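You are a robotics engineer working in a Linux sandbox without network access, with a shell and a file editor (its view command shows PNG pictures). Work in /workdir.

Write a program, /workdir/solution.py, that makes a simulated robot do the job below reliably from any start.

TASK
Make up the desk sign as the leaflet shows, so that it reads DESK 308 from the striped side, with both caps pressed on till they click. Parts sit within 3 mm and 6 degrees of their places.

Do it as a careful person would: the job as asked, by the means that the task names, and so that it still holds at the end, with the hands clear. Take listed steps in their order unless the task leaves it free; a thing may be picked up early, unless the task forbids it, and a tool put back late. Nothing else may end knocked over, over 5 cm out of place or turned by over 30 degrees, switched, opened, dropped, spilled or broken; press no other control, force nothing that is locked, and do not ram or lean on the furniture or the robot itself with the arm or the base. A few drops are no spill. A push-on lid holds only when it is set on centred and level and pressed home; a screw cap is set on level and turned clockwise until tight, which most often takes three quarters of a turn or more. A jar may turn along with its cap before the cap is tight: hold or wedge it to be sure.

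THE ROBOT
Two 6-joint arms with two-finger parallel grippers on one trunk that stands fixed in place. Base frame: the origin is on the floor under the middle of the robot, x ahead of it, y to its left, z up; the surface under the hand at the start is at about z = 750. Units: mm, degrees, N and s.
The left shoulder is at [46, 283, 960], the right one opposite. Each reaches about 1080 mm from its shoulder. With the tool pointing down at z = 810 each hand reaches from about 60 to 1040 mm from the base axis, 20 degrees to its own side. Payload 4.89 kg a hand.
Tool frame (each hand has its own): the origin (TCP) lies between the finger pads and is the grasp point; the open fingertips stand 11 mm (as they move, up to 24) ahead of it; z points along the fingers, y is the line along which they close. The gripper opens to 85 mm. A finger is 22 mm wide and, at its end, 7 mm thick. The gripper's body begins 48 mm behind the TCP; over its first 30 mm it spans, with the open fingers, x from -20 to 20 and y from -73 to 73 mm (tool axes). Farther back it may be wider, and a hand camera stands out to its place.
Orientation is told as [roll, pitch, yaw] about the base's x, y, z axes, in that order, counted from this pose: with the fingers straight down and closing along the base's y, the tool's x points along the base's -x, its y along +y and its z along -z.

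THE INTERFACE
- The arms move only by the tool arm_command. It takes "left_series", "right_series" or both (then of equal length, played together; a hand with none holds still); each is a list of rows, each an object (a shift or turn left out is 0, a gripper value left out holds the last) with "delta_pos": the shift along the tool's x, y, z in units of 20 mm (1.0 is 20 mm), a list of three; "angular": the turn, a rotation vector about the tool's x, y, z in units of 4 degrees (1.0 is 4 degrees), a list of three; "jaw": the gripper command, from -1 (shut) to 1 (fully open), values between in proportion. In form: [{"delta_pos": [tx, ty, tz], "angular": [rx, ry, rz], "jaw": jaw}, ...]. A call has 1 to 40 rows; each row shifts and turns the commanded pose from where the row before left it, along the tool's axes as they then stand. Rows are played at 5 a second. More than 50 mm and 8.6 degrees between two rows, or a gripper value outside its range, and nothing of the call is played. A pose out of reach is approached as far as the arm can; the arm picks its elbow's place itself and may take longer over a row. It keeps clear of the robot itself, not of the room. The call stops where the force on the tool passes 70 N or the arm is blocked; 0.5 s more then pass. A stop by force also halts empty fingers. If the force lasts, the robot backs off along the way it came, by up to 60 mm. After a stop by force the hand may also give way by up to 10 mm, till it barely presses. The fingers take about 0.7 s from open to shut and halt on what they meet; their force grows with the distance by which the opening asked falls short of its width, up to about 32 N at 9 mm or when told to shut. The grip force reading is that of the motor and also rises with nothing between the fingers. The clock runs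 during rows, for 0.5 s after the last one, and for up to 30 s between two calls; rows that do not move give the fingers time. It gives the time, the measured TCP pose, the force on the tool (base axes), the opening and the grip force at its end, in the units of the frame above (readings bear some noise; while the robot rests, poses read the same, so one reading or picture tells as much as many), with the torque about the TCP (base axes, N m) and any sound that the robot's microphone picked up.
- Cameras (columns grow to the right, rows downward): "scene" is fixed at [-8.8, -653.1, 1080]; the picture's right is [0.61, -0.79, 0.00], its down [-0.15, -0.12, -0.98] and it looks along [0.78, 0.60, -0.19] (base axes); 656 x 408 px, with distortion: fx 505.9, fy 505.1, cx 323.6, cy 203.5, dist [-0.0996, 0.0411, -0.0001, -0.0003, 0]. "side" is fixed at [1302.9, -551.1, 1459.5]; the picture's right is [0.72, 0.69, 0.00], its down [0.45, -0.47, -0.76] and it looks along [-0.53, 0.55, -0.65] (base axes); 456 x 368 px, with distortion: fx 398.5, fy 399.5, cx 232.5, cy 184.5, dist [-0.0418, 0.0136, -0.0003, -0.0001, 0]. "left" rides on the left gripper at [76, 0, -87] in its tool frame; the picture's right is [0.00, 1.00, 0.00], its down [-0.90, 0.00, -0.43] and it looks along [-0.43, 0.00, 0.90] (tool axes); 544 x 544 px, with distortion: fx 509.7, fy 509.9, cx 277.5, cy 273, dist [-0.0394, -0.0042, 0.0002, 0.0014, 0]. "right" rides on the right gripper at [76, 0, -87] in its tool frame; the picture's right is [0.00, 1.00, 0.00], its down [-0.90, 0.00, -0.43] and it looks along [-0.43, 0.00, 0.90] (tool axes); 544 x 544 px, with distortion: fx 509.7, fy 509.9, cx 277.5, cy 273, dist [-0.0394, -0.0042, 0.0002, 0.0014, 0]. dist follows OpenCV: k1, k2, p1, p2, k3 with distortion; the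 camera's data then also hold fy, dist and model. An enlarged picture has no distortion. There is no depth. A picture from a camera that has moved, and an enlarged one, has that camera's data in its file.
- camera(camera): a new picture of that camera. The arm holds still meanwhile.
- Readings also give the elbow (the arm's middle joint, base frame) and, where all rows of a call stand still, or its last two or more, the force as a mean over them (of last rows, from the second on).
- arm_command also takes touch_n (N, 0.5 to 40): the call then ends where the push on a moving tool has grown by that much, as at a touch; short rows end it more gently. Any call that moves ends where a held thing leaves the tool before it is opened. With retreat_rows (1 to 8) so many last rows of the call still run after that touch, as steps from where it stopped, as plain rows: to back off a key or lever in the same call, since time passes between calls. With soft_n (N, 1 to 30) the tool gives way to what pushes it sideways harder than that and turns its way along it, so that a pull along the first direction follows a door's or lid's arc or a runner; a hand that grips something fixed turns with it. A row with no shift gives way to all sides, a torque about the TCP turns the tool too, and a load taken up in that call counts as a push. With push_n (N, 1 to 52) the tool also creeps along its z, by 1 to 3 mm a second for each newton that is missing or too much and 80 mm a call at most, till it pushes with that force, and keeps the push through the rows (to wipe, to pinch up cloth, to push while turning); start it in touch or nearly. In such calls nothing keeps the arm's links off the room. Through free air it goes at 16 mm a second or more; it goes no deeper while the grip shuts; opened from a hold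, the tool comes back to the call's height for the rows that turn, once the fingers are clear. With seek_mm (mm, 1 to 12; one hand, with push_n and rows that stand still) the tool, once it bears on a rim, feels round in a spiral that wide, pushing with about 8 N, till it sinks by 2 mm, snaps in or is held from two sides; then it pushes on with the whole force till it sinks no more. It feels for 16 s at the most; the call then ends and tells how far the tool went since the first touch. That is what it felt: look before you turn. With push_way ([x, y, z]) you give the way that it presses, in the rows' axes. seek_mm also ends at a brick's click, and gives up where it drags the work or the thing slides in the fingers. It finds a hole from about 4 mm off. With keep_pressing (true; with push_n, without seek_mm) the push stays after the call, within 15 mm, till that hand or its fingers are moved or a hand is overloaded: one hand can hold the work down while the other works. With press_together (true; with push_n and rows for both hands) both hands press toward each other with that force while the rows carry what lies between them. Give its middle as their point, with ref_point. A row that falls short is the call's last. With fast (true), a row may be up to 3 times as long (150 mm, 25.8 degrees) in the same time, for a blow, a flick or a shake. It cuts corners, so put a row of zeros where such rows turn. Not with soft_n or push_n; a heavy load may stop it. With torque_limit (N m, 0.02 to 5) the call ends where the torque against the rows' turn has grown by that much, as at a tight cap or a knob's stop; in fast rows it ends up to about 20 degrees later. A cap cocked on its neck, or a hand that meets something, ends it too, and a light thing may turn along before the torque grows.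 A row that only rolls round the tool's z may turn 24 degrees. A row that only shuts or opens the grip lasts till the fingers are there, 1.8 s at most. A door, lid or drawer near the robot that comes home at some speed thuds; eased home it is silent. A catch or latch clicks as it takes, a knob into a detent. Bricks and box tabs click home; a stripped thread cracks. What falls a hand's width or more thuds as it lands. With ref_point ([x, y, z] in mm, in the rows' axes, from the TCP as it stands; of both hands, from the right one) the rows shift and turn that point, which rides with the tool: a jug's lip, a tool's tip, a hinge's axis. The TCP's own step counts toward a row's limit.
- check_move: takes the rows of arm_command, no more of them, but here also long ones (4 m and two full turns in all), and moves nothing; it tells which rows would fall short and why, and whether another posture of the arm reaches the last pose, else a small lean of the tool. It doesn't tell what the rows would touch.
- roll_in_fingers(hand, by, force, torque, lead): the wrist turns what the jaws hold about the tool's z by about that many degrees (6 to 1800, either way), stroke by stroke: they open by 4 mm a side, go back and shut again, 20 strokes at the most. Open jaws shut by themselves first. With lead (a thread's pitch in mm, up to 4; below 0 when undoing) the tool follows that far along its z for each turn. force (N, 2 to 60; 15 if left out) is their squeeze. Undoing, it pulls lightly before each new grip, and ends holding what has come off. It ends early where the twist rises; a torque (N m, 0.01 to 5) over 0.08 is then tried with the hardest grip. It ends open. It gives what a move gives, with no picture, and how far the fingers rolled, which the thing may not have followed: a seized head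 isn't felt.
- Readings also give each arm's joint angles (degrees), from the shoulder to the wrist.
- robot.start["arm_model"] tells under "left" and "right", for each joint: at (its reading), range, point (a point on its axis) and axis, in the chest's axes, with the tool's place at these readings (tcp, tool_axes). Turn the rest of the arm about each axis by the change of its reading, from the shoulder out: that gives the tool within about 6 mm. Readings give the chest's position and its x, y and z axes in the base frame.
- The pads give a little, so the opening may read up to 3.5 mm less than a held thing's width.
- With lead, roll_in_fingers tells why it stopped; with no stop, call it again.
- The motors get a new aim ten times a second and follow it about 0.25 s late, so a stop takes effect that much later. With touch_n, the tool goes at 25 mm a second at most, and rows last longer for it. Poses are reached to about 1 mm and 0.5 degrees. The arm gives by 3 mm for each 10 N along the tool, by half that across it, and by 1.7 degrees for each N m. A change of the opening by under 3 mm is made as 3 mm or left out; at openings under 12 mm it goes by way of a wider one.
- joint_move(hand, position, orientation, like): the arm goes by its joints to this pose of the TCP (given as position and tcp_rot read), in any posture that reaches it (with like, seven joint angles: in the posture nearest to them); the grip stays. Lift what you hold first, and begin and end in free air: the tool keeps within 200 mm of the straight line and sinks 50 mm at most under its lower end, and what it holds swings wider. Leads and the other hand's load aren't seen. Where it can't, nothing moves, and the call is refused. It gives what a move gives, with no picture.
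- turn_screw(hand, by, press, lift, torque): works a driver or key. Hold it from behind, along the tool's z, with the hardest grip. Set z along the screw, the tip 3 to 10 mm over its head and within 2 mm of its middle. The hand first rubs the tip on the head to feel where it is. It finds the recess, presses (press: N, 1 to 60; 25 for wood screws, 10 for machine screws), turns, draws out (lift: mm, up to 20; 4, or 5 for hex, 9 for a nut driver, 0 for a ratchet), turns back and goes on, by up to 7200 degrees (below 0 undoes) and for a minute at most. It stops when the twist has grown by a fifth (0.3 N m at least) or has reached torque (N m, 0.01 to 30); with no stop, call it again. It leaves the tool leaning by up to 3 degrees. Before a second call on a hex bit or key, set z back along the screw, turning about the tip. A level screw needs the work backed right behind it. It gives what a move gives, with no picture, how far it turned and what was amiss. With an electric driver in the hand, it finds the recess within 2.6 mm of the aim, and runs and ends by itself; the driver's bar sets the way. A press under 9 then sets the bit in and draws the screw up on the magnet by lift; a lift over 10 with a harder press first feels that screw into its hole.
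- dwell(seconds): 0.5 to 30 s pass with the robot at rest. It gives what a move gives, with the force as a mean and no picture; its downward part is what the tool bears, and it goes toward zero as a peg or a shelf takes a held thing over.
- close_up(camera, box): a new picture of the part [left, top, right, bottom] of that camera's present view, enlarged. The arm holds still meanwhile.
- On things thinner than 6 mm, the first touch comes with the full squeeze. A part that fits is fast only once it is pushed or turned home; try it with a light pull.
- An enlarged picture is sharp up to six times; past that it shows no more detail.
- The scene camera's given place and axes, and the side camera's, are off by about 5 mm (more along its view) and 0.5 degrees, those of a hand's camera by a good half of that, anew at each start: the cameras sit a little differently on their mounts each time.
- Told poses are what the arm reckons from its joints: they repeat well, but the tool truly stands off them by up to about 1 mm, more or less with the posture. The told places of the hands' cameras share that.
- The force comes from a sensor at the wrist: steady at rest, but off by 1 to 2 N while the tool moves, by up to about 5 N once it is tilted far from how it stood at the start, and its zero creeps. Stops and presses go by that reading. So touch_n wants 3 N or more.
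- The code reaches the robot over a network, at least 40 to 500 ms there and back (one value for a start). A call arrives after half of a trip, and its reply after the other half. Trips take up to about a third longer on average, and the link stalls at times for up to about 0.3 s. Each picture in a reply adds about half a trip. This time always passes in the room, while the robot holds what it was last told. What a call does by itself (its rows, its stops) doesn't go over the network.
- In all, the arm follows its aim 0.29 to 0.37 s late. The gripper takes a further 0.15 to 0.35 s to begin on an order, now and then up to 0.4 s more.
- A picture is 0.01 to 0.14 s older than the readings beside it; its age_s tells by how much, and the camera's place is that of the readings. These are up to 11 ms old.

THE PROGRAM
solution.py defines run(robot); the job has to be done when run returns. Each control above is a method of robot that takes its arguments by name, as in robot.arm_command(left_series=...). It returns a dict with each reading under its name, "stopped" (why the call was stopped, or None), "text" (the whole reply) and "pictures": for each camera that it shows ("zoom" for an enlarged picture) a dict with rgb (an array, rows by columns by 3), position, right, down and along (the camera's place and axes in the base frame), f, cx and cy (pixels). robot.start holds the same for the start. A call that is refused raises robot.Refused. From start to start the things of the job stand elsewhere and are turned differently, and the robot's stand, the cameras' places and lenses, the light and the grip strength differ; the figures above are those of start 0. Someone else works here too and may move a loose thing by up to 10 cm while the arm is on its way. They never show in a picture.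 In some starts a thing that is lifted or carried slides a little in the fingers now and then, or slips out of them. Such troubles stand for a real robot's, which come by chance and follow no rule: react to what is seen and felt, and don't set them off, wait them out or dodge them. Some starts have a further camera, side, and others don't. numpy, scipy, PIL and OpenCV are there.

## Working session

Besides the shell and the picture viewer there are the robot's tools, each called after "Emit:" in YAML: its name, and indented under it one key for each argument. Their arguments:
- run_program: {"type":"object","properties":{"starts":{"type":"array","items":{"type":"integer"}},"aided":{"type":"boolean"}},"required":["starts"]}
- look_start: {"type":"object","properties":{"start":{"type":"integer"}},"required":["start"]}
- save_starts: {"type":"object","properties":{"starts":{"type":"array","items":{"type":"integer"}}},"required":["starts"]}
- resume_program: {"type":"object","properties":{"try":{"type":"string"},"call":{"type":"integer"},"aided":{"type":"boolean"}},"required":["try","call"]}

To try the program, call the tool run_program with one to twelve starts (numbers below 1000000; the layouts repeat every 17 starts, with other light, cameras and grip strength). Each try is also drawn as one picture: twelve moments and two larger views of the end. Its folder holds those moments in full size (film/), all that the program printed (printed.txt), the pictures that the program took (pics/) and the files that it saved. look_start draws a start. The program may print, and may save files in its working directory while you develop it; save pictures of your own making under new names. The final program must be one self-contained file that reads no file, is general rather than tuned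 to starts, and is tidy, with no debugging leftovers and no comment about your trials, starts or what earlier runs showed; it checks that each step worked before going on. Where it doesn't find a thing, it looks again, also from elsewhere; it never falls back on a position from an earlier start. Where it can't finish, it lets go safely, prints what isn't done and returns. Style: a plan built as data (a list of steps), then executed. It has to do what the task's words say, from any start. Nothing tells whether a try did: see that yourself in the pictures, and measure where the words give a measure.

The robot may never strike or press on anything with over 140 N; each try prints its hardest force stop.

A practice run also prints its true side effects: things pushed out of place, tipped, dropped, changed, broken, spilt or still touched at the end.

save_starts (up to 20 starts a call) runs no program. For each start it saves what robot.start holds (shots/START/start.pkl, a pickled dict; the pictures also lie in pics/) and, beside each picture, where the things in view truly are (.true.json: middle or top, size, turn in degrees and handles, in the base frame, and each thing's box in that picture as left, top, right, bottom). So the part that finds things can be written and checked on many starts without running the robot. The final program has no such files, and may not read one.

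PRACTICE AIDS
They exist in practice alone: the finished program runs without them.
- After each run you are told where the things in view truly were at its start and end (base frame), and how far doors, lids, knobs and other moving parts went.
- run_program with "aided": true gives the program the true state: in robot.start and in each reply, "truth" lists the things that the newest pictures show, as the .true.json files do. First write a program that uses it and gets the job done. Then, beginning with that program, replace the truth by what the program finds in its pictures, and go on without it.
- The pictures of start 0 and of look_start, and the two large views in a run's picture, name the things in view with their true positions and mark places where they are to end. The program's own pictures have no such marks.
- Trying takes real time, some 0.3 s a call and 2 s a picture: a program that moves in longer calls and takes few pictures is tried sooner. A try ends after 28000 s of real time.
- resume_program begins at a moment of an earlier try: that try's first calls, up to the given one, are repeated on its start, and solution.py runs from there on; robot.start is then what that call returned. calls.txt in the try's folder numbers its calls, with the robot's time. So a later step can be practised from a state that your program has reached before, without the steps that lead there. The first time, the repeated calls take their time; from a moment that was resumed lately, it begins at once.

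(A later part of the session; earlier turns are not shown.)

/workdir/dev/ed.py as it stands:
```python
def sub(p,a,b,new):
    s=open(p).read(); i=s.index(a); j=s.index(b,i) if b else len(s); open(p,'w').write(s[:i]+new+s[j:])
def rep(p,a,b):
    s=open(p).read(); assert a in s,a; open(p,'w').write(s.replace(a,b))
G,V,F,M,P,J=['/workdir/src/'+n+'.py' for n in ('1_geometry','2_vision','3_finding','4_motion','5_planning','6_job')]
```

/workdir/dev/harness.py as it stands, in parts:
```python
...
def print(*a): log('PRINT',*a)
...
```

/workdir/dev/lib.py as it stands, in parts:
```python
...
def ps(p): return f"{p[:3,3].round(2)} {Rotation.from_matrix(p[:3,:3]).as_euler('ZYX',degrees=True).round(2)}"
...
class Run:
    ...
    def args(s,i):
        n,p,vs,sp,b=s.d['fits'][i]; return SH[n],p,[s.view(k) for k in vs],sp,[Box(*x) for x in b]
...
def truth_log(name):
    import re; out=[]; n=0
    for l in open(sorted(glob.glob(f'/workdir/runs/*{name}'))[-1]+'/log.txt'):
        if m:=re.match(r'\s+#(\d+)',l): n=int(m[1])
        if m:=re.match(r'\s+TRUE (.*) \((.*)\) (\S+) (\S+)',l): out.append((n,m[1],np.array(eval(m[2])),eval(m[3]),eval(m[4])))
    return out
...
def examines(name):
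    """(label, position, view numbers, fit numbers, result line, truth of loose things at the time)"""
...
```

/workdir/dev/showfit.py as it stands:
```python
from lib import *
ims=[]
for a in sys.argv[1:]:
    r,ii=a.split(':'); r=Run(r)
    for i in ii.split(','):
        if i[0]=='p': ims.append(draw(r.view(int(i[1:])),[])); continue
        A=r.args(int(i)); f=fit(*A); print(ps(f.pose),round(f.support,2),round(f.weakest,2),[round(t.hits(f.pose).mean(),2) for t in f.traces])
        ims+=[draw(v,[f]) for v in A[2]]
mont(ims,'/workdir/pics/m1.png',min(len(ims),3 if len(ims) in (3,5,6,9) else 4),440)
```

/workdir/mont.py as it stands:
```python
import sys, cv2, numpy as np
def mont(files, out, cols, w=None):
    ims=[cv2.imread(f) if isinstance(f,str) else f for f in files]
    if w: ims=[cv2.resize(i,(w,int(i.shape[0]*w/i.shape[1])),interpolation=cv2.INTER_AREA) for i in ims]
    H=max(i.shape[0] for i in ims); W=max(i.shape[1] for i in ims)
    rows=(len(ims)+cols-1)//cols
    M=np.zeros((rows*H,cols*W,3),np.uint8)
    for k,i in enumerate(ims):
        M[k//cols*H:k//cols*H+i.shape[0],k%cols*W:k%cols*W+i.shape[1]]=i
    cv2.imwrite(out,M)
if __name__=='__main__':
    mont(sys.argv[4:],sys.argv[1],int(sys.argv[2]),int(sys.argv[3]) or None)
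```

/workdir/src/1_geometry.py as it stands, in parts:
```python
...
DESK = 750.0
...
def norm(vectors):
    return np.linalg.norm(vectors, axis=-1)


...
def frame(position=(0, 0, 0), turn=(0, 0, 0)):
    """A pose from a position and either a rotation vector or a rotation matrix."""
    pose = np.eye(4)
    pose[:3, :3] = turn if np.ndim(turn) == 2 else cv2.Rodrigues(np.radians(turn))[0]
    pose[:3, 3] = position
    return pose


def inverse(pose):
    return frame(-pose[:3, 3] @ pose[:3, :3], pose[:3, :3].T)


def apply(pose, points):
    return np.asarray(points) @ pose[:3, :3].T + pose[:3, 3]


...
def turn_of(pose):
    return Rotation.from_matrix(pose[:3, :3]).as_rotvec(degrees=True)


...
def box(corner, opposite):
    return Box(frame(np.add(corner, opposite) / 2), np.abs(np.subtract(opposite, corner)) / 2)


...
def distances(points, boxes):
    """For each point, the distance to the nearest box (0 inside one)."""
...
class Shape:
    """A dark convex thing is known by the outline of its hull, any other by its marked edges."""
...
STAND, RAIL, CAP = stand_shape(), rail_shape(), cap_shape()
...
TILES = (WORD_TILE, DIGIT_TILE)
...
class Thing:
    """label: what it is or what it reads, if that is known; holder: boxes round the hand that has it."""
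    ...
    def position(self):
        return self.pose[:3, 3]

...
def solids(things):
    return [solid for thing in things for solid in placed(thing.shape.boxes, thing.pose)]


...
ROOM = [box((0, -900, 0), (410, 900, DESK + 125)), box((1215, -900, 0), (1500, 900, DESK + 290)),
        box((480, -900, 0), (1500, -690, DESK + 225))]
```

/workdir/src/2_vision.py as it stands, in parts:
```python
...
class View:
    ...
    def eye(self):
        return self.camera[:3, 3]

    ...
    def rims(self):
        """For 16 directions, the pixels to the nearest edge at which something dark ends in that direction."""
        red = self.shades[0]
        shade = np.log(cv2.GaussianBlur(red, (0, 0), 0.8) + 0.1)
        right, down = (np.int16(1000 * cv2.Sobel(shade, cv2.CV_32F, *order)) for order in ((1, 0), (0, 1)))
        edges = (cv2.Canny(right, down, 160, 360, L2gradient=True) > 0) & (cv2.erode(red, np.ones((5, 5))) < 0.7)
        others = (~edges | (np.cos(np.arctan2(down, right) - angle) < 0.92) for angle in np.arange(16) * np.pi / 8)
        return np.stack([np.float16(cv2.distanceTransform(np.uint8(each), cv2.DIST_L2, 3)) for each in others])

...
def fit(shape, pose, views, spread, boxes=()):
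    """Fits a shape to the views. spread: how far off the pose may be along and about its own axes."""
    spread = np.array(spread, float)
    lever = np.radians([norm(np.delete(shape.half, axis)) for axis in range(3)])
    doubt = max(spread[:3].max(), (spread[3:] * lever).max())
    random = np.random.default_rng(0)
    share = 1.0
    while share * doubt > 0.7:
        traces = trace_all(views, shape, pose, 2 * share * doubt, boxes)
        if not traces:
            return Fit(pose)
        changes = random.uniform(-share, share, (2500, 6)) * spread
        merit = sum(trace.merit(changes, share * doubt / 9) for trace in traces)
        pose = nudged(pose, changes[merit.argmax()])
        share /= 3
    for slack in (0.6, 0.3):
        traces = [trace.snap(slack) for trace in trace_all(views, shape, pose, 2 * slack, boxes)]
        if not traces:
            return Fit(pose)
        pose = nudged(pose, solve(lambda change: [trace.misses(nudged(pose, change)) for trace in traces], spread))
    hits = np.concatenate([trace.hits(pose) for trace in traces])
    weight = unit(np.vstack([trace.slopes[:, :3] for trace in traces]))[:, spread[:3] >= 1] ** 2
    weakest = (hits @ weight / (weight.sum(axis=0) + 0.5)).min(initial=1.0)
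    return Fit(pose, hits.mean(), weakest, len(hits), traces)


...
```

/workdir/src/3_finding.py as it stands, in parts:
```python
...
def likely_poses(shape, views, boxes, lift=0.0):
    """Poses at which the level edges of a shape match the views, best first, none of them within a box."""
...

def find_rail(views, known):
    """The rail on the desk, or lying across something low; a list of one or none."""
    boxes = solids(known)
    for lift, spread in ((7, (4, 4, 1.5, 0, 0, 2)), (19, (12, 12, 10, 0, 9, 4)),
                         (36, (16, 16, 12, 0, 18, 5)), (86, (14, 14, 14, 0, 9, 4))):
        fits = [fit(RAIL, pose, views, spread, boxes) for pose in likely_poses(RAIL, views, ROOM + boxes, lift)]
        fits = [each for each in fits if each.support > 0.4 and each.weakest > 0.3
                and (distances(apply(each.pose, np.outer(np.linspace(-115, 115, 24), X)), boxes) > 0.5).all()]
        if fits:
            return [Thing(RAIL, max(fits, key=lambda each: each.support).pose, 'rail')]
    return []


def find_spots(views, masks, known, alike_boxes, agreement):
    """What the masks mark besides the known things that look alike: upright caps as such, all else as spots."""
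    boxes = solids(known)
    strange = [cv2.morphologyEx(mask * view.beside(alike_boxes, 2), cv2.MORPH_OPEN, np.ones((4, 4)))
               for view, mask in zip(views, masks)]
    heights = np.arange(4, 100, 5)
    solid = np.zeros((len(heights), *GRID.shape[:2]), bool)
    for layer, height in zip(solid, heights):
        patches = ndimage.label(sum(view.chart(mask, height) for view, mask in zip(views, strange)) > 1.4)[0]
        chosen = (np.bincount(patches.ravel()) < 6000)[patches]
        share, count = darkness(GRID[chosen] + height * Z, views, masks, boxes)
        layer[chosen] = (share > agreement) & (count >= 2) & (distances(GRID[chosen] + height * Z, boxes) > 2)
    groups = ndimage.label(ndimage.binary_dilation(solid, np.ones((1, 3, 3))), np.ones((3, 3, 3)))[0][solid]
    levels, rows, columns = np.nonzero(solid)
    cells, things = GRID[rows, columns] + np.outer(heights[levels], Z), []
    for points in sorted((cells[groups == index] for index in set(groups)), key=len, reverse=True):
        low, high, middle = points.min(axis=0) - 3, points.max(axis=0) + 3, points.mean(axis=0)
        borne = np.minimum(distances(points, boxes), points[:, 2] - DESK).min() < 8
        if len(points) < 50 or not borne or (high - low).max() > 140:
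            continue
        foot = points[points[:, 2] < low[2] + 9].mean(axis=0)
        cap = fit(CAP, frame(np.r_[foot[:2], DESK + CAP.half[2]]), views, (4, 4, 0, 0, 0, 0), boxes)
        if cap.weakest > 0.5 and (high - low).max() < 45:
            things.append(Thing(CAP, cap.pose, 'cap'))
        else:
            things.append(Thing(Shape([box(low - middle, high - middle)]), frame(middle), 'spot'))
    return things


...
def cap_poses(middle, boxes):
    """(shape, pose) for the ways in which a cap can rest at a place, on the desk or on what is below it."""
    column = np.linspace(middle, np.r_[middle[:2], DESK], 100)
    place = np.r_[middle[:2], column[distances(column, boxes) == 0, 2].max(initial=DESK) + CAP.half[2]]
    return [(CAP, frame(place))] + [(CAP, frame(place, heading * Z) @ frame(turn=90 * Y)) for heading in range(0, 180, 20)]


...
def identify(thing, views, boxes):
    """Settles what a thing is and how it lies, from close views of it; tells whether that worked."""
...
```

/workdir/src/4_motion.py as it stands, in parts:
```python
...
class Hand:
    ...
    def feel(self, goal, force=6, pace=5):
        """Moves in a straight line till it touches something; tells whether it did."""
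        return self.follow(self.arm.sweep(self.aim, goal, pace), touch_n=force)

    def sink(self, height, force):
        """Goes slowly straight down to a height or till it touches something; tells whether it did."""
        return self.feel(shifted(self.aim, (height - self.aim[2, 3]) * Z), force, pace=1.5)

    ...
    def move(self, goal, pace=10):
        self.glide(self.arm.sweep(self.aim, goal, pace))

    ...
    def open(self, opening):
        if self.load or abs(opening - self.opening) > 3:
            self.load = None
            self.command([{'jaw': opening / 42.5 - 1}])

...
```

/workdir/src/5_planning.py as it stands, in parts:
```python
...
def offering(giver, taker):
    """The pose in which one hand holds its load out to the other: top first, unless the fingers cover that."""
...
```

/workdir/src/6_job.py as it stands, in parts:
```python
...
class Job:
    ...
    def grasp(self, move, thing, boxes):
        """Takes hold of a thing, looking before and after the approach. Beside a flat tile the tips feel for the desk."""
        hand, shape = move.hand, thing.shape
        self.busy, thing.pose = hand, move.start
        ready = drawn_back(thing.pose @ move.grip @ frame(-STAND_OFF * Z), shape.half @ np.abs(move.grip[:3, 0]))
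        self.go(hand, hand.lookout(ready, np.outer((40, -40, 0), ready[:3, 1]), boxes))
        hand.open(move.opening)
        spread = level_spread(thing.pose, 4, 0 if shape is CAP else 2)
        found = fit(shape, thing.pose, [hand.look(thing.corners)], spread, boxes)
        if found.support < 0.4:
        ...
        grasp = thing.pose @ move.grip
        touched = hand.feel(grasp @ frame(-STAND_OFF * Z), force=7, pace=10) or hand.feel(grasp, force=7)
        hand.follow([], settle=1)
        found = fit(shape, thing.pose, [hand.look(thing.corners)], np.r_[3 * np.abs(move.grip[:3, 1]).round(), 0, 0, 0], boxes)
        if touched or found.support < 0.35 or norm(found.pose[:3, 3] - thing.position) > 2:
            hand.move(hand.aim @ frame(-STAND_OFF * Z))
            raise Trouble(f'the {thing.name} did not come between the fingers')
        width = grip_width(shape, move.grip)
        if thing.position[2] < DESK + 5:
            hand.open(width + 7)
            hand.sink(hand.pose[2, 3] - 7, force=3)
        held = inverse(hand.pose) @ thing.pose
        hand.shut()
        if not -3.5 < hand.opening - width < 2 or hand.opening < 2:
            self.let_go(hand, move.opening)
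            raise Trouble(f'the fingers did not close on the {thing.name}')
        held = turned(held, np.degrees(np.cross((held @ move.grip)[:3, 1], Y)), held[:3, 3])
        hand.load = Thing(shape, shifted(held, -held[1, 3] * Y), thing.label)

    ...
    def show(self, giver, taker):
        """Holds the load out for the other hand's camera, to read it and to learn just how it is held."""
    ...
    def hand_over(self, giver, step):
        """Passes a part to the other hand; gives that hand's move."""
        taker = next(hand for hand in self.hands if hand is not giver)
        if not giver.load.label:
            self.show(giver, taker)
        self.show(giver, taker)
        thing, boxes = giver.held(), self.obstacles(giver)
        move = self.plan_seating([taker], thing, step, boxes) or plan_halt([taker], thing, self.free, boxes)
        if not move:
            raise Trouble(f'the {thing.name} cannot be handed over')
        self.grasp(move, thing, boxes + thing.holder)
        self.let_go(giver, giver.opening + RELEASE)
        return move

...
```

View /workdir/pics/m1.png

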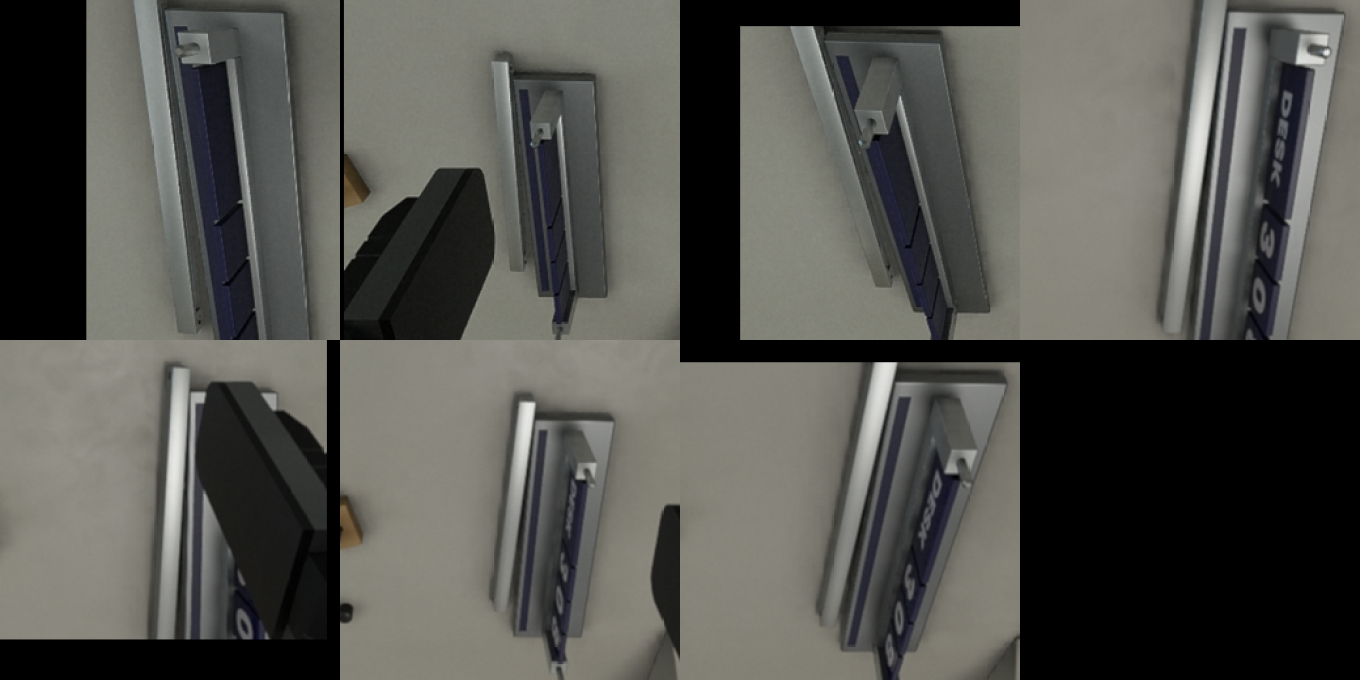

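```bash
cd /workdir/dev && python3 - <<'E'
from ed import *
sub(F,'def find_rail(','def find_spots(','''def find_rail(views, known):
    """The rail, upright or on its side, on the desk or lying across something; a list of one or none."""
    boxes, fits = solids(known), []
    for lift, rise, tilt in ((7.5, 0.5, 0), (19, 10, 9), (36, 12, 18), (86, 14, 9)):
        for pose, roll in itertools.product(likely_poses(RAIL, views, ROOM + boxes, lift), (0, 90)):
            spread = (12, rise, 15, 0, 4, tilt) if roll else (12, 15, rise, 0, tilt, 4)
            found = fit(RAIL, pose @ frame(turn=roll * X), views, spread, boxes)
            outside = (distances(apply(found.pose, np.outer(np.linspace(-115, 115, 24), X)), boxes) > 0.5).all()
            if outside and found.support > 0.4 and found.weakest > 0.3:
                fits.append(found)
        if any(each.weakest > 0.52 for each in fits):
            break
    return [Thing(RAIL, each.pose, 'rail') for each in sorted(fits, key=lambda each: each.weakest)[-1:]]


''')
E
cat > t30.py <<'E'
from lib import *
import time
for name in sys.argv[1:]:
    r=Run(name); TL=truth_log(name); seen=set(); last=None; cnt=0
    for k,f in enumerate(r.d['fits']):
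        if f[0]=='RAIL' and len(f[2])>=12 and tuple(f[2]) not in seen:
            seen.add(tuple(f[2])); 
            T=[t for t in TL if t[1]=='top rail' and t[0]<=f[2][-1]][-1]
            cnt=cnt+1 if T is last else 0; last=T
            if cnt>1: continue
            _,_,vs,_,B=r.args(k)
            t=time.time(); th=find_rail(vs,[Thing(Shape(B),np.eye(4))])
            s=''
            if th:
                g=fit(RAIL,th[0].pose,vs,(1,1,1,0,0,0),B); s=f'{ps(th[0].pose)} err {norm(th[0].position-T[2]):.1f} sup {g.support:.2f} {g.weakest:.2f}'
            print(name,f[2][0],T[2:],s,f'{time.time()-t:.0f}s',flush=True)
E
(python3 t30.py 026_start62 026_start68 026_start70 026_start71 > /tmp/a.txt 2>&1 & python3 t30.py 026_start73 026_start74 026_start75 026_start78 > /tmp/b.txt 2>&1; wait); cat /tmp/a.txt /tmp/b.txt | sed 's/  */ /g; s/array//'
```

```text
026_start62 3 (([ 654., -179., 757.]), 136.0, 0) [ 653.86 -179.49 756.47] [136.44 0. 0. ] err 0.7 sup 0.59 0.57 6s
026_start62 77 (([ 654., -179., 757.]), 136.0, 0) [ 653.65 -179.57 756.59] [136.42 0. 0. ] err 0.8 sup 0.59 0.58 5s
026_start62 652 (([676., -27., 768.]), -107.0, 5) [675.59 -27.29 767.02] [73.03 -5.08 -0.09] err 1.1 sup 0.69 0.62 11s
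026_start68 3 (([ 705., -308., 757.]), 66.0, 0) [ 704.62 -308.12 757.12] [66.34 0. 0. ] err 0.4 sup 0.73 0.72 5s
026_start68 109 (([ 705., -308., 757.]), 66.0, 0) [ 704.77 -308.16 756.58] [66.32 0. 0. ] err 0.5 sup 0.78 0.69 5s
026_start68 396 (([ 698., -306., 757.]), 64.0, 0) [ 697.68 -305.71 756.65] [63.65 0. 0. ] err 0.6 sup 0.83 0.79 6s
026_start70 3 (([944., -42., 757.]), -92.0, 0) [944.77 -42.8 756.44] [87.96 0. 0. ] err 1.2 sup 0.66 0.60 6s
026_start70 77 (([944., -42., 757.]), -92.0, 0) [944.64 -42.74 756.55] [88.03 0. 0. ] err 1.1 sup 0.69 0.64 5s
026_start70 748 (([975., -52., 758.]), -80.0, 90) [976.28 -52.57 756.93] [99.84 -0. 90. ] err 1.8 sup 0.70 0.66 5s
026_start70 792 (([975., -52., 758.]), -80.0, 90) [976.28 -52.61 756.95] [99.66 0. 90. ] err 1.8 sup 0.68 0.68 5s
026_start71 3 (([646., -25., 757.]), -122.0, 0) [646.43 -24.26 755.93] [57.52 0. 0. ] err 1.4 sup 0.62 0.60 6s
026_start73 3 (([769., -57., 757.]), 2.0, 0) [769.05 -57.81 756.15] [2.46 0. 0. ] err 1.2 sup 0.68 0.66 6s
026_start73 77 (([769., -57., 757.]), 2.0, 0) [768.82 -57.68 756.84] [2.37 0. 0. ] err 0.7 sup 0.71 0.68 5s
026_start73 818 (([822., 6., 769.]), -1.0, 0) [822.85 5.69 768.32] [178.71 -0.01 0.01] err 1.1 sup 0.78 0.76 10s
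026_start73 873 (([816., -14., 758.]), -3.0, 90) [986.12 280.72 818.88] [86.97 -2. 89.86] err 345.7 sup 0.43 0.35 23s
026_start73 907 (([816., -14., 758.]), -3.0, 90) [816.35 -14.01 757.53] [-3.43 0. 90. ] err 0.6 sup 0.67 0.63 5s
026_start74 3 (([810., 302., 757.]), -96.0, 0) [809.7 300.61 757.01] [83.8 -0.38 0.01] err 1.4 sup 0.65 0.62 11s
026_start74 77 (([810., 302., 757.]), -96.0, 0) [809.67 300.74 757.14] [83.48 0. 0. ] err 1.3 sup 0.66 0.61 6s
026_start74 301 (([816., 290., 758.]), -96.0, 90) [815.25 289.56 758.09] [83.62 0. 90. ] err 0.9 sup 0.69 0.68 3s
026_start75 3 (([582., -18., 757.]), 102.0, 0) [582.6 -17.54 757.16] [101.74 -0.24 -0.02] err 0.8 sup 0.54 0.50 14s
026_start75 77 (([582., -18., 757.]), 102.0, 0) [582.1 -17.29 757.93] [101.65 -0.15 -0.02] err 1.2 sup 0.56 0.48 14s
026_start78 3 (([795., 277., 757.]), -86.0, 0) [794.13 276.63 757.81] [94.04 0. 0. ] err 1.2 sup 0.68 0.67 3s
026_start78 130 (([795., 277., 757.]), -86.0, 0) [794.51 276.56 757. ] [93.99 0. 0. ] err 0.7 sup 0.74 0.73 3s
026_start78 689 (([727., 126., 769.]), -85.0, 0) [726.07 125.12 769.36] [94.92 0.34 0.01] err 1.3 sup 0.84 0.80 5s
026_start78 742 (([759., 126., 757.]), -87.0, 0) [757.99 125.3 757.11] [93.41 0. 0. ] err 1.2 sup 0.79 0.76 4s
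026_start78 795 (([809., 130., 757.]), -64.0, 0) [808.74 129.69 757.18] [116.35 0. 0. ] err 0.4 sup 0.76 0.73 3s
```

```bash
cd /workdir/dev && cat > t29.py <<'E'
from lib import *
r=Run('026_start73')
vs,B=r.args(545)[2],r.args(545)[4]
for lift in (7,7.5):
  for p in likely_poses(RAIL,vs,ROOM+B,lift)[:1]:
    for sp in ((12,.5,15,0,4,0),(12,.5,15,0,5,0),(12,0,15,0,6,0)):
        f=fit(RAIL,p@frame(turn=90*X),vs,sp,B); print(ps(p),ps(f.pose),round(f.support,2),round(f.weakest,2))
E
python3 t29.py
```

```text
[808.  -6. 757.] [0. 0. 0.] [816.19 -13.9  757.15] [-3.39  0.   90.  ] 0.65 0.59
[808.  -6. 757.] [0. 0. 0.] [816.19 -13.9  757.15] [-3.39  0.   90.  ] 0.65 0.58
[808.  -6. 757.] [0. 0. 0.] [816.21 -13.89 757.  ] [-3.38  0.   90.  ] 0.64 0.59
[808.   -6.  757.5] [0. 0. 0.] [816.31  -6.44 757.11] [ 0.62  0.   90.  ] 0.38 0.37
[808.   -6.  757.5] [0. 0. 0.] [816.19 -13.9  757.16] [-3.39  0.   90.  ] 0.65 0.59
[808.   -6.  757.5] [0. 0. 0.] [816.14 -13.93 757.5 ] [-3.4  0.  90. ] 0.65 0.58
```

```bash
cd /workdir/dev && python3 - <<'E'
from ed import *
rep(F,'(12, rise, 15, 0, 4, tilt) if roll else (12, 15, rise, 0, tilt, 4)','(12, rise, 15, 0, 5, tilt) if roll else (12, 15, rise, 0, tilt, 5)')
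rep(V,'(2500, 6)','(4000, 6)')
rep(V,"return np.stack([np.float16(cv2.distanceTransform(np.uint8(each), cv2.DIST_L2, 3)) for each in others])","return np.stack([np.float16(cv2.distanceTransform(np.uint8(each), cv2.DIST_L2, 3).clip(0, 999)) for each in others])")
E
grep -n "NOTE\|TRUE post cap\|TRUE number three" ../runs/026_start74/log.txt | cut -c1-100 | tail -24
```

```text
1131:      TRUE post cap (706.0, -63.0, 841.0) 160.0 0
1133:      TRUE post cap (814.0, -343.0, 776.0) 98.0 90
1151:      TRUE post cap (706.0, -63.0, 841.0) 160.0 1
1153:      TRUE post cap (706.0, -63.0, 840.0) 160.0 2
1155:      TRUE post cap (814.0, -343.0, 776.0) 98.0 90
1156:      TRUE post cap (706.0, -63.0, 840.0) 160.0 0
1159:NOTE STEP cap ok
1213:      TRUE post cap (813.0, -343.0, 806.0) 98.0 90
1217:      TRUE post cap (810.0, -339.0, 862.0) -131.0 0
1218:      TRUE post cap (706.0, -63.0, 840.0) 160.0 0
1220:NOTE heard thud
1221:      TRUE post cap (823.0, -336.0, 776.0) -124.0 55
1223:NOTE DROP cap [ 794. -331.  876.]
1224:NOTE TROUBLE in insert dropped for test
1630:NOTE TROUBLE in advance the cap was not found
1989:NOTE TROUBLE in advance the cap was not found
2385:NOTE TROUBLE in advance the cap was not found
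2812:NOTE TROUBLE in advance the cap was not found
3137:NOTE TROUBLE in advance the cap was not found
3587:NOTE TROUBLE in advance the cap was not found
3958:NOTE TROUBLE in advance the cap was not found
4307:NOTE TROUBLE in advance the cap was not found
4689:NOTE TROUBLE in advance the cap was not found
4691:NOTE STEP cap FAILED
```

```bash
cd /workdir/dev && grep "TRUE number three" ../runs/026_start74/log.txt | tail -1; cat > t29.py <<'E'
from lib import *
E=[e for e in examines('026_start74') if e['views'] and e['views'][0]>520]
print(len(E))
for e in E:
    if norm(e['pos']-(823,-336,776))<45: print(e['label'],e['pos'],e['views'],e['fits'][:1],e['res'][:70])
E
python3 t29.py
```

```text
      TRUE number three tile (648.0, 37.0, 794.0) 120.0 0
127
 [ 810.9 -342.4  780.6] [521, 523, 525] [303] True <CAP cap [ 813.4 -343.1 776.2][ 8.2 -90. -0. ]> cpu 2.8 
cap [ 813.4 -343.1  776.2] [527, 529, 531] [314] True <CAP cap [ 813.4 -343.1 776. ][ 8.2 -90. 0. ]> cpu 0.3 
cap [ 813.4 -343.1  776. ] [533, 535, 537] [315] True <CAP cap [ 813.3 -343.1 776. ][ 8.2 -90. 0. ]> cpu 0.3 
 [ 820.3 -337.4  779.4] [588, 590, 592] [341] False < [ 820.3 -337.4 779.4][0. 0. 0.]> cpu 2.3 
 [ 822.3 -336.9  777.9] [691, 693, 695] [472] False < [ 822.3 -336.9 777.9][0. 0. 0.]> cpu 2.7 
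 [ 818.3 -337.2  782.2] [751, 753, 755] [536] False < [ 818.3 -337.2 782.2][0. 0. 0.]> cpu 2.8 
 [ 822.5 -337.1  777.8] [832, 834, 836] [632] False < [ 822.5 -337.1 777.8][0. 0. 0.]> cpu 2.9 
 [ 819.8 -337.6  779.5] [905, 907, 909] [696] False < [ 819.8 -337.6 779.5][0. 0. 0.]> cpu 2.3 
 [ 822.4 -337.   777.7] [1016, 1018, 1020] [836] False < [ 822.4 -337. 777.7][0. 0. 0.]> cpu 2.4 
 [ 818.9 -337.6  782.1] [1076, 1078, 1080] [901] False < [ 818.9 -337.6 782.1][0. 0. 0.]> cpu 3.0 
 [ 822.4 -336.7  777.9] [1187, 1189, 1191] [1044] False < [ 822.4 -336.7 777.9][0. 0. 0.]> cpu 3.0 
 [ 819.3 -336.9  780.7] [1241, 1243, 1245] [1093] False < [ 819.3 -336.9 780.7][0. 0. 0.]> cpu 3.1 
 [ 822.6 -336.8  777.7] [1313, 1315, 1317] [1170] False < [ 822.6 -336.8 777.7][0. 0. 0.]> cpu 3.0 
 [ 820.1 -337.7  779.6] [1386, 1388, 1390] [1237] False < [ 820.1 -337.7 779.6][0. 0. 0.]> cpu 3.1 
 [ 822.5 -336.9  777.7] [1515, 1517, 1519] [1403] False < [ 822.5 -336.9 777.7][0. 0. 0.]> cpu 3.2 
 [ 818.5 -336.9  782.4] [1569, 1571, 1573] [1454] False < [ 818.5 -336.9 782.4][0. 0. 0.]> cpu 3.1 
 [ 822.1 -336.6  778. ] [1664, 1666, 1668] [1566] False < [ 822.1 -336.6 778. ][0. 0. 0.]> cpu 2.8 
 [ 819.4 -337.   779.8] [1724, 1726, 1728] [1628] False < [ 819.4 -337. 779.8][0. 0. 0.]> cpu 2.9 
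 [ 822.5 -336.8  777.6] [1829, 1831, 1833] [1743] False < [ 822.5 -336.8 777.6][0. 0. 0.]> cpu 2.8 
 [ 820.4 -337.4  779.5] [1877, 1879, 1881] [1784] False < [ 820.4 -337.4 779.5][0. 0. 0.]> cpu 2.9 
 [ 822.5 -337.   777.7] [1959, 1961, 1963] [1886] False < [ 822.5 -337. 777.7][0. 0. 0.]> cpu 2.9 
```

```bash
cd /workdir/dev && python3 showfit.py 026_start74:472
```

```text
[ 821.59 -335.36  774.7 ] [-0.09  4.05 -4.32] 0.38 0.35 [np.float64(0.53), np.float64(0.39), np.float64(0.25)]
```

View /workdir/pics/m1.png

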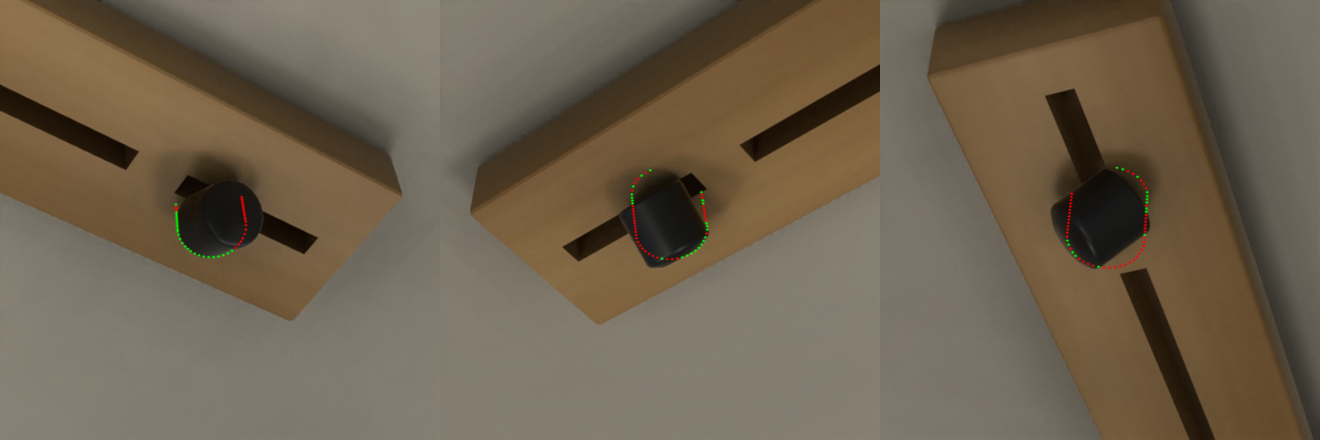

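```bash
cd /workdir/dev && python3 - <<'E'
from ed import *
rep(F,"    return [(CAP, frame(place))] + [(CAP, frame(place, heading * Z) @ frame(turn=90 * Y)) for heading in range(0, 180, 20)]",
"""    headings = {0: [0], 30: range(0, 360, 45), 60: range(0, 360, 24), 90: range(0, 180, 20)}
    return [(CAP, frame(place, heading * Z) @ frame(turn=tilt * Y)) for tilt in headings for heading in headings[tilt]]""")
E
cat > t29.py <<'E'
from lib import *
r=Run('026_start74')
for e in examines('026_start74'):
    if norm(e['pos']-(823,-336,776))<45 and 500<e['views'][0]<1100:
        th=Thing(Shape([box((-9,)*3,(9,)*3)]),frame(e['pos'])); A=r.args(e['fits'][0])
        print(identify(th,A[2],A[4]),th.label,th.position,th.pose[:3,2])
E
python3 t29.py; ./lg 026_start70 1385 1426 'BLOCK\|STAND\|thing\|mount\|PIC\|PRINT' | cut -c1-150
```

```text
True cap [ 813.37 -343.08  776.18] [-0.99 -0.14  0.  ]
True cap [ 813.42 -343.15  776.04] [-0.99 -0.14  0.  ]
True cap [ 813.27 -343.09  776.01] [-0.99 -0.15  0.  ]
True cap [ 823.43 -336.64  776.42] [0.78 0.19 0.59]
True cap [ 823.55 -336.78  776.35] [0.78 0.2  0.59]
True cap [ 823.45 -336.64  776.31] [0.78 0.21 0.59]
True cap [ 823.44 -336.65  776.19] [0.78 0.19 0.59]
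True cap [ 823.48 -336.69  776.09] [0.79 0.2  0.59]
True cap [ 823.39 -336.77  776.25] [0.78 0.2  0.59]
True cap [ 823.38 -336.83  776.33] [0.79 0.21 0.58]
1385: TRUE number eight tile (600.0 -14.0 921.0) -1.0 41
1387: #609 t1335.0 r n9 [600.7 -102.2 972.3] [0.2 -52.5 89.5] F [-0.6 0.1 1.1] w 85.2 0.0 
1389: #611 t1337.7 r n8 [651.8 -66.4 989.8] [-0.1 -39.7 135.0] F [-0.6 1.4 0.1] w 85.2 0.0 
1391: fit411 DIGIT [608 610 612] [600.4 -14.7 921.5][-1.3 0.9 40.7] d [0.5 -0.8 0.7] [0.7 -0.2 -1.6] sup 0.84 0.80 n 197
1392:<< show cpu 0.3
1393:>> show left right
1394: #613 t1344.6 r n28 [330.0 -483.6 1130.1] [-0.2 -0.2 -0.1] F [0.9 1.1 0.4] w 85.2 0.0 
1395: #614 t1348.4 r n15 [546.7 -67.3 989.7] [0.0 -39.2 45.0] F [0.3 -0.7 1.9] w 85.2 0.1 
1397: #616 t1351.3 r n9 [600.3 -103.0 972.0] [0.1 -52.5 90.0] F [-1.1 -0.3 0.8] w 85.2 0.1 
1399: #618 t1354.1 r n8 [652.4 -66.8 990.0] [0.1 -39.3 135.2] F [-0.4 0.8 0.0] w 85.2 0.0 
1401: fit412 DIGIT [615 617 619] [600.2 -14.8 921.5][-1.3 0.9 40.8] d [-0.2 -0.1 0.1] [0.1 -0 0 ] sup 0.83 0.81 n 198
1402:<< show cpu 0.3
1403:>> grasp move(right grip [-0 0 13.4][180 0 180] to [837.5 -9.3 794 ][45.8 0 0 ]) <DIGIT 8 [600.2 -14.8 921.5][-1.3 0.9 40.8]> 
1404: #620 t1359.2 r n19 [599.4 -89.6 947.4] [40.8 0.5 -1.4] F [-0.3 -0.5 1.5] w 85.2 0.0 
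1405: #621 t1361.0 r n1 -0.3176470588235294 [599.2 -89.6 947.3] [40.8 0.6 -1.4] F [-0.7 -0.3 2.0] w 29.1 0.0 
1406: TRUE number eight tile (622.0 -33.0 849.0) -104.0 57
1408: fit413 DIGIT [622] [600.6 -11.3 924.5][-0.8 0.4 40.8] d [0.3 4.6 -0 ] [-0 -0 0.7] sup 0.07 0.06 n 59
1409:NOTE TROUBLE in grasp the 8 tile is not where it was
1411:>> unload
1412:>> set_down left [658 30 752.5][-120 0 90]
1414:NOTE heard thud
1415: TRUE number zero tile (809.0 -37.0 794.0) 46.0 3
1416: TRUE number eight tile (680.0 -64.0 752.0) 23.0 90
1417: #624 t1363.7 r n4 [594.2 -96.8 950.3] [40.3 0.6 -1.4] F [-0.5 0.3 0.4] w 29.1 0.0 
1418:NOTE TROUBLE in set_down the right arm was stopped on its way
1420:>> unload
1421:>> set_down left [658 30 752.5][-120 0 90]
1422: #625 t1367.8 r n16 [329.4 -482.9 1129.9] [0.0 -0.2 -0.1] F [0.8 0.5 0.9] w 29.1 0.1 
1423: #626 t1373.0 l n22 [654.9 32.5 816.1] [-1.5 -4.2 -29.6] F [-1.3 0.8 0.6] w 0.0 26.1 
1424:NOTE TROUBLE in set_down the 8 tile slipped out of the fingers
1426:>> unload
```

```bash
cd /workdir/dev && ./lg 026_start70 1360 1386 'BLOCK\|STAND\|thing\|mount\|PIC\|PRINT' | cut -c1-150; python3 showfit.py 026_start70:412,413
```

```text
1360: fit407 WORD [592 594 596] [830.4 277.8 795.2][-109 -35.3 -86.7] d [1.3 -0.3 0.1] [-2.4 -0.9 0.8] sup 0.43 0.30 n 143
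1361: fit408 DIGIT [592 594 596] [837.3 294.9 769.9][-104.9 0.7 90.2] d [-0 -0 0.3] [-0.4 0.2 0 ] sup 0.85 0.76 n 198
1362:<< examine True <DIGIT [837.3 294.9 769.9][-104.9 0 90 ]> cpu 2.4
1363:>> pick move(left grip [0 22.7 6 ][-90 -85 180] to False) <DIGIT [837.3 294.9 769.9][-104.9 0 90 ]>
1364:>> grasp move(left grip [0 22.7 6 ][-90 -85 180] to False) <DIGIT [837.3 294.9 769.9][-104.9 0 90 ]> 
1365: #597 t1310.2 l n12 [837.5 336.3 869.8] [-0.1 -5.0 -14.7] F [-1.4 1.6 -0.2] w 85.2 0.0 
1366: #598 t1311.8 l n1 0.41176470588235303 [837.4 336.2 869.8] [-0.1 -5.0 -14.7] F [-1.6 1.7 -0.3] w 60.0 0.0 
1368: fit409 DIGIT [599] [837.3 295 769.9][-105 0 90] d [-0.1 0 0.1] [-0 -0.1 0 ] sup 0.84 0.68 n 68
1369: #600 t1314.8 l n5 {touch_n: 7} [826.5 298.1 846.7] [0.0 -5.0 -14.7] F [-0.6 1.8 0.2] w 60.0 0.1 
1370: #601 t1317.8 l n11 {touch_n: 7} [832.0 295.9 792.6] [-0.1 -5.0 -14.7] F [-1.5 1.3 0.4] w 60.0 0.1 
1371: #602 t1318.8 l n1 [832.0 296.0 792.8] [-0.1 -5.0 -14.7] F [-1.6 1.6 0.7] w 60.0 0.2 
1373: fit410 DIGIT [603] [837.3 295.3 769.9][-105 0 90] d [-0.3 0 0 ] [0 0 0] sup 0.84 0.96 n 68
1374: #604 t1321.3 l n1 -1 [832.5 296.2 793.6] [-0.1 -5.0 -14.8] F [-1.2 1.9 3.6] w 36.0 31.7 
1375: TRUE number eight tile (837.0 294.0 771.0) -105.0 91
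1376:<< grasp cpu 0.1
1377: #605 t1323.0 l n4 [831.7 296.1 822.3] [0.0 -5.0 -14.8] F [-0.8 1.6 -0.5] w 36.0 32.0 
1378: TRUE number eight tile (837.0 294.0 800.0) -105.0 91
1379:<< pick cpu 0.1
1380:>> hand_over left the 8 tile in its slot
1381:>> show left right
1382: #606 t1328.2 l n22 [599.9 0.4 939.9] [0.1 45.0 90.1] F [0.3 2.5 -1.1] w 36.0 32.0 
1383: TRUE number eight tile (600.0 -14.0 922.0) -1.0 41
1384: #607 t1332.1 r n15 [546.7 -66.5 989.8] [0.0 -39.4 44.9] F [-0.2 -0.5 2.1] w 85.2 0.1 
1385: TRUE number eight tile (600.0 -14.0 921.0) -1.0 41
[600.22 -14.82 921.48] [-1.32  0.89 40.79] 0.83 0.8 [np.float64(0.67), np.float64(0.9), np.float64(0.91)]
[600.33 -11.96 923.94] [ 0.21 -0.43 40.8 ] 0.1 0.08 [np.float64(0.1)]
```

View /workdir/pics/m1.png

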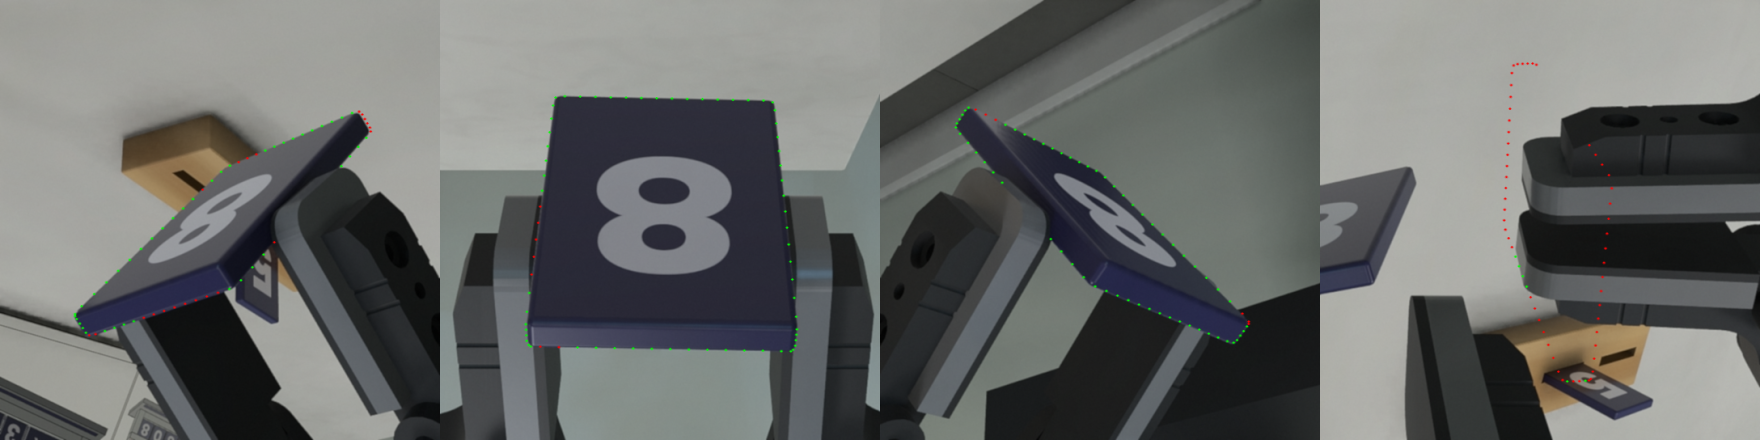

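```bash
cd /workdir/dev && ./lg 026_start73 1486 1505 'BLOCK\|STAND\|thing\|mount\|PIC\|PRINT\|fit' | cut -c1-130; n=$(grep -n "left arm was stopped" ../runs/026_start62/log.txt | head -1 | cut -d: -f1); ./lg 026_start62 $((n-24)) $n 'PIC\|fit' | cut -c1-130;  ./lg 026_start73 960 977 'PIC\|fit' | cut -c1-130
```

```text
1486: #681 t1497.2 l n1 0.41176470588235303 [725.9 331.3 869.9] [-0.2 -0.1 85.7] F [0.5 1.1 1.1] w 60.1 0.0 
1489: #683 t1500.2 l n5 {touch_n: 7} [765.1 329.0 847.8] [-0.1 -0.1 85.2] F [0.1 0.9 0.7] w 60.1 0.0 
1490: #684 t1503.2 l n11 {touch_n: 7} [764.5 328.5 792.6] [-0.1 -0.1 85.2] F [-0.4 1.3 0.7] w 60.1 0.0 
1491: #685 t1504.2 l n1 [764.7 328.6 792.9] [-0.1 -0.1 85.2] F [-0.2 1.2 0.6] w 60.1 0.1 
1494: #687 t1506.2 l n1 -1 [764.7 328.6 792.9] [-0.1 -0.1 85.2] F [-0.3 1.3 0.8] w 35.9 37.9 
1495: TRUE number eight tile (765.0 329.0 771.0) -5.0 90
1496:<< grasp cpu 0.1
1497: #688 t1507.8 l n4 [764.7 328.5 823.1] [0.3 0.0 85.2] F [0.6 0.4 0.7] w 35.9 37.8 
1498: TRUE number eight tile (765.0 329.0 801.0) -5.0 90
1499:<< pick cpu 0.1
1500:>> hand_over left the 8 tile in its slot
1501:>> show left right
1503:NOTE heard thud
1504: TRUE number eight tile (747.0 503.0 761.0) -148.0 90
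1505:NOTE TROUBLE in show the 8 tile slipped out of the fingers
1073: TRUE number zero tile (546.0 73.0 781.0) -33.0 90
1074:<< pick cpu 0.2
1075:>> hand_over right the 0 tile in its slot
1076:>> show right left
1077: #488 t1145.2 r n13 [599.8 0.3 940.7] [-0.4 -45.0 90.1] F [-0.2 1.2 -2.1] w 36.0 28.8 
1078: TRUE number zero tile (600.0 15.0 926.0) 0.0 135
1079: #489 t1151.8 l n28 [652.7 66.2 995.0] [0.1 -39.6 -135.1] F [-2.5 -0.6 1.2] w 85.2 0.1 
1081: #491 t1154.8 l n8 [600.0 101.2 977.2] [-0.3 -52.6 -89.8] F [-2.8 0.5 0.4] w 85.2 0.0 
1082: TRUE number zero tile (599.0 15.0 926.0) 0.0 135
1084: #493 t1157.9 l n9 [547.1 66.2 996.0] [0.3 -39.5 -45.1] F [-0.3 1.4 -1.3] w 85.2 0.1 
1087:<< show cpu 0.4
1088:>> show right left
1089: #495 t1162.5 l n15 [329.8 483.4 1130.2] [-0.1 0.0 -0.1] F [0.2 -0.2 -0.9] w 85.2 0.0 
1090: #496 t1168.4 r n25 [599.9 0.5 940.2] [0.1 44.6 -89.9] F [0.2 0.8 -2.0] w 36.0 29.1 
1091: TRUE number zero tile (600.0 18.0 926.0) -180.0 45
1092: #497 t1170.8 l n28 [411.0 379.2 1096.4] [-9.5 0.0 -45.6] F [-0.8 0.2 -0.5] w 85.2 0.0 STOP 7 (right hand): the held thing le
1093:NOTE heard thud
1094: TRUE number zero tile (639.0 204.0 769.0) 164.0 88
1095: #498 t1172.5 l n4 [410.9 379.2 1096.3] [-9.5 -0.1 -45.6] F [-1.0 0.8 -0.4] w 85.2 0.1 
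1096: TRUE number zero tile (631.0 231.0 752.0) -180.0 90
1097:NOTE TROUBLE in show the left arm was stopped on its way
962: #444 t994.4 l n6 {touch_n: 7} [741.5 142.9 835.5] [18.4 13.2 25.2] F [0.4 -0.7 0.8] w 80.4 0.0 
963: #445 t997.4 l n11 {touch_n: 7} [724.0 153.6 785.5] [18.4 13.2 25.2] F [0.3 0.1 1.2] w 80.4 0.0 
964: #446 t998.4 l n1 [723.9 153.6 785.5] [18.4 13.2 25.2] F [0.4 0.1 1.1] w 80.4 0.1 
967: #448 t1001.0 l n1 -1 [725.1 152.9 790.1] [18.1 13.1 25.1] F [1.1 -1.0 12.4] w 0.0 27.4 
968: TRUE number zero tile (725.0 165.0 764.0) -155.0 108
969: TRUE number eight tile (766.0 301.0 784.0) -123.0 0
970: TRUE number five tile (736.0 255.0 784.0) -123.0 0
971: TRUE slotted block (736.0 255.0 759.0) -123.0 0
972: #449 t1003.3 l n1 0.8823529411764706 [724.9 152.9 790.0] [18.2 13.1 25.1] F [0.2 -0.2 0.8] w 80.4 0.1 
973: TRUE number zero tile (725.0 166.0 764.0) -155.0 108
974: TRUE slotted block (736.0 256.0 759.0) -123.0 0
975: TRUE slotted block (854.0 -263.0 759.0) -74.0 0
976: #450 t1005.6 l n7 [742.1 143.3 835.5] [18.2 13.1 25.1] F [-0.4 -0.4 -0.6] w 80.4 0.1 
977:NOTE TROUBLE in grasp the fingers did not close on the 0 tile
```

```bash
cd /workdir/dev && python3 - <<'E'
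from ed import *
rep(J,'''        if thing.position[2] < DESK + 5:
            hand.open(width + 7)
            hand.sink(hand.pose[2, 3] - 7, force=3)
''','''        if shape in TILES and abs(move.grip[1, 1]) < 0.5:
            hand.open(width + 7)
            hand.feel(grasp @ frame(7 * Z), force=3, pace=1.5)
''')
rep(J,'''"""Takes hold of a thing, looking before and after the approach. Beside a flat tile the tips feel for the desk."""''',
'''"""Takes hold of a thing, looking before and after the approach. By a tile's edges the tips feel their way down."""''')
rep(J,'''        if not giver.load.label:
            self.show(giver, taker)
        self.show(giver, taker)
''','''        self.show(giver, taker)
        if norm(turn_of(inverse(giver.pose) @ offering(giver, taker))) > 30:
            self.show(giver, taker)
''')
E
grep -n "NOTE\|TRUE number zero" ../runs/026_start75/log.txt | cut -c1-100 | sed -n 1,50p | grep -v "dropped for\|thud" | tail -32
```

```text
565:NOTE hand_over
614:NOTE STEP 3 ok
637:      TRUE number zero tile (792.0, 261.0, 784.0) -122.0 0
640:      TRUE number zero tile (792.0, 261.0, 814.0) -122.0 0
644:      TRUE number zero tile (797.0, 268.0, 828.0) -107.0 7
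646:      TRUE number zero tile (785.0, 254.0, 789.0) -118.0 30
648:NOTE DROP 0 [797. 265. 840.]
970:NOTE TROUBLE in drag the tile cannot be got at where it is
1436:NOTE TROUBLE in advance the 0 was not found
1826:NOTE TROUBLE in advance the 0 was not found
2305:NOTE TROUBLE in advance the 0 was not found
2716:NOTE TROUBLE in advance the 0 was not found
3145:NOTE TROUBLE in advance the 0 was not found
3566:NOTE TROUBLE in advance the 0 was not found
3681:      TRUE number zero tile (785.0, 254.0, 789.0) -119.0 30
3686:      TRUE number zero tile (784.0, 254.0, 819.0) -118.0 30
3690:      TRUE number zero tile (831.0, -33.0, 882.0) -168.0 0
3709:      TRUE number zero tile (842.0, -86.0, 883.0) -168.0 0
3712:      TRUE number zero tile (843.0, -86.0, 807.0) -168.0 0
3717:      TRUE number zero tile (843.0, -86.0, 794.0) -168.0 0
3721:      TRUE number zero tile (843.0, -87.0, 794.0) -168.0 3
3734:NOTE STEP 0 ok
3804:NOTE STEP 8 ok
3853:      TRUE number zero tile (843.0, -87.0, 794.0) -168.0 2
3856:      TRUE number zero tile (843.0, -86.0, 794.0) -168.0 0
3875:NOTE STEP rail ok
3914:NOTE DROP cap [743.  41. 883.]
4025:NOTE set_down
4113:NOTE STEP cap ok
4139:NOTE TROUBLE in grasp the cap did not come between the fingers
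4245:NOTE DROP cap [ 667. -267.  822.]
4406:NOTE STEP cap ok
```

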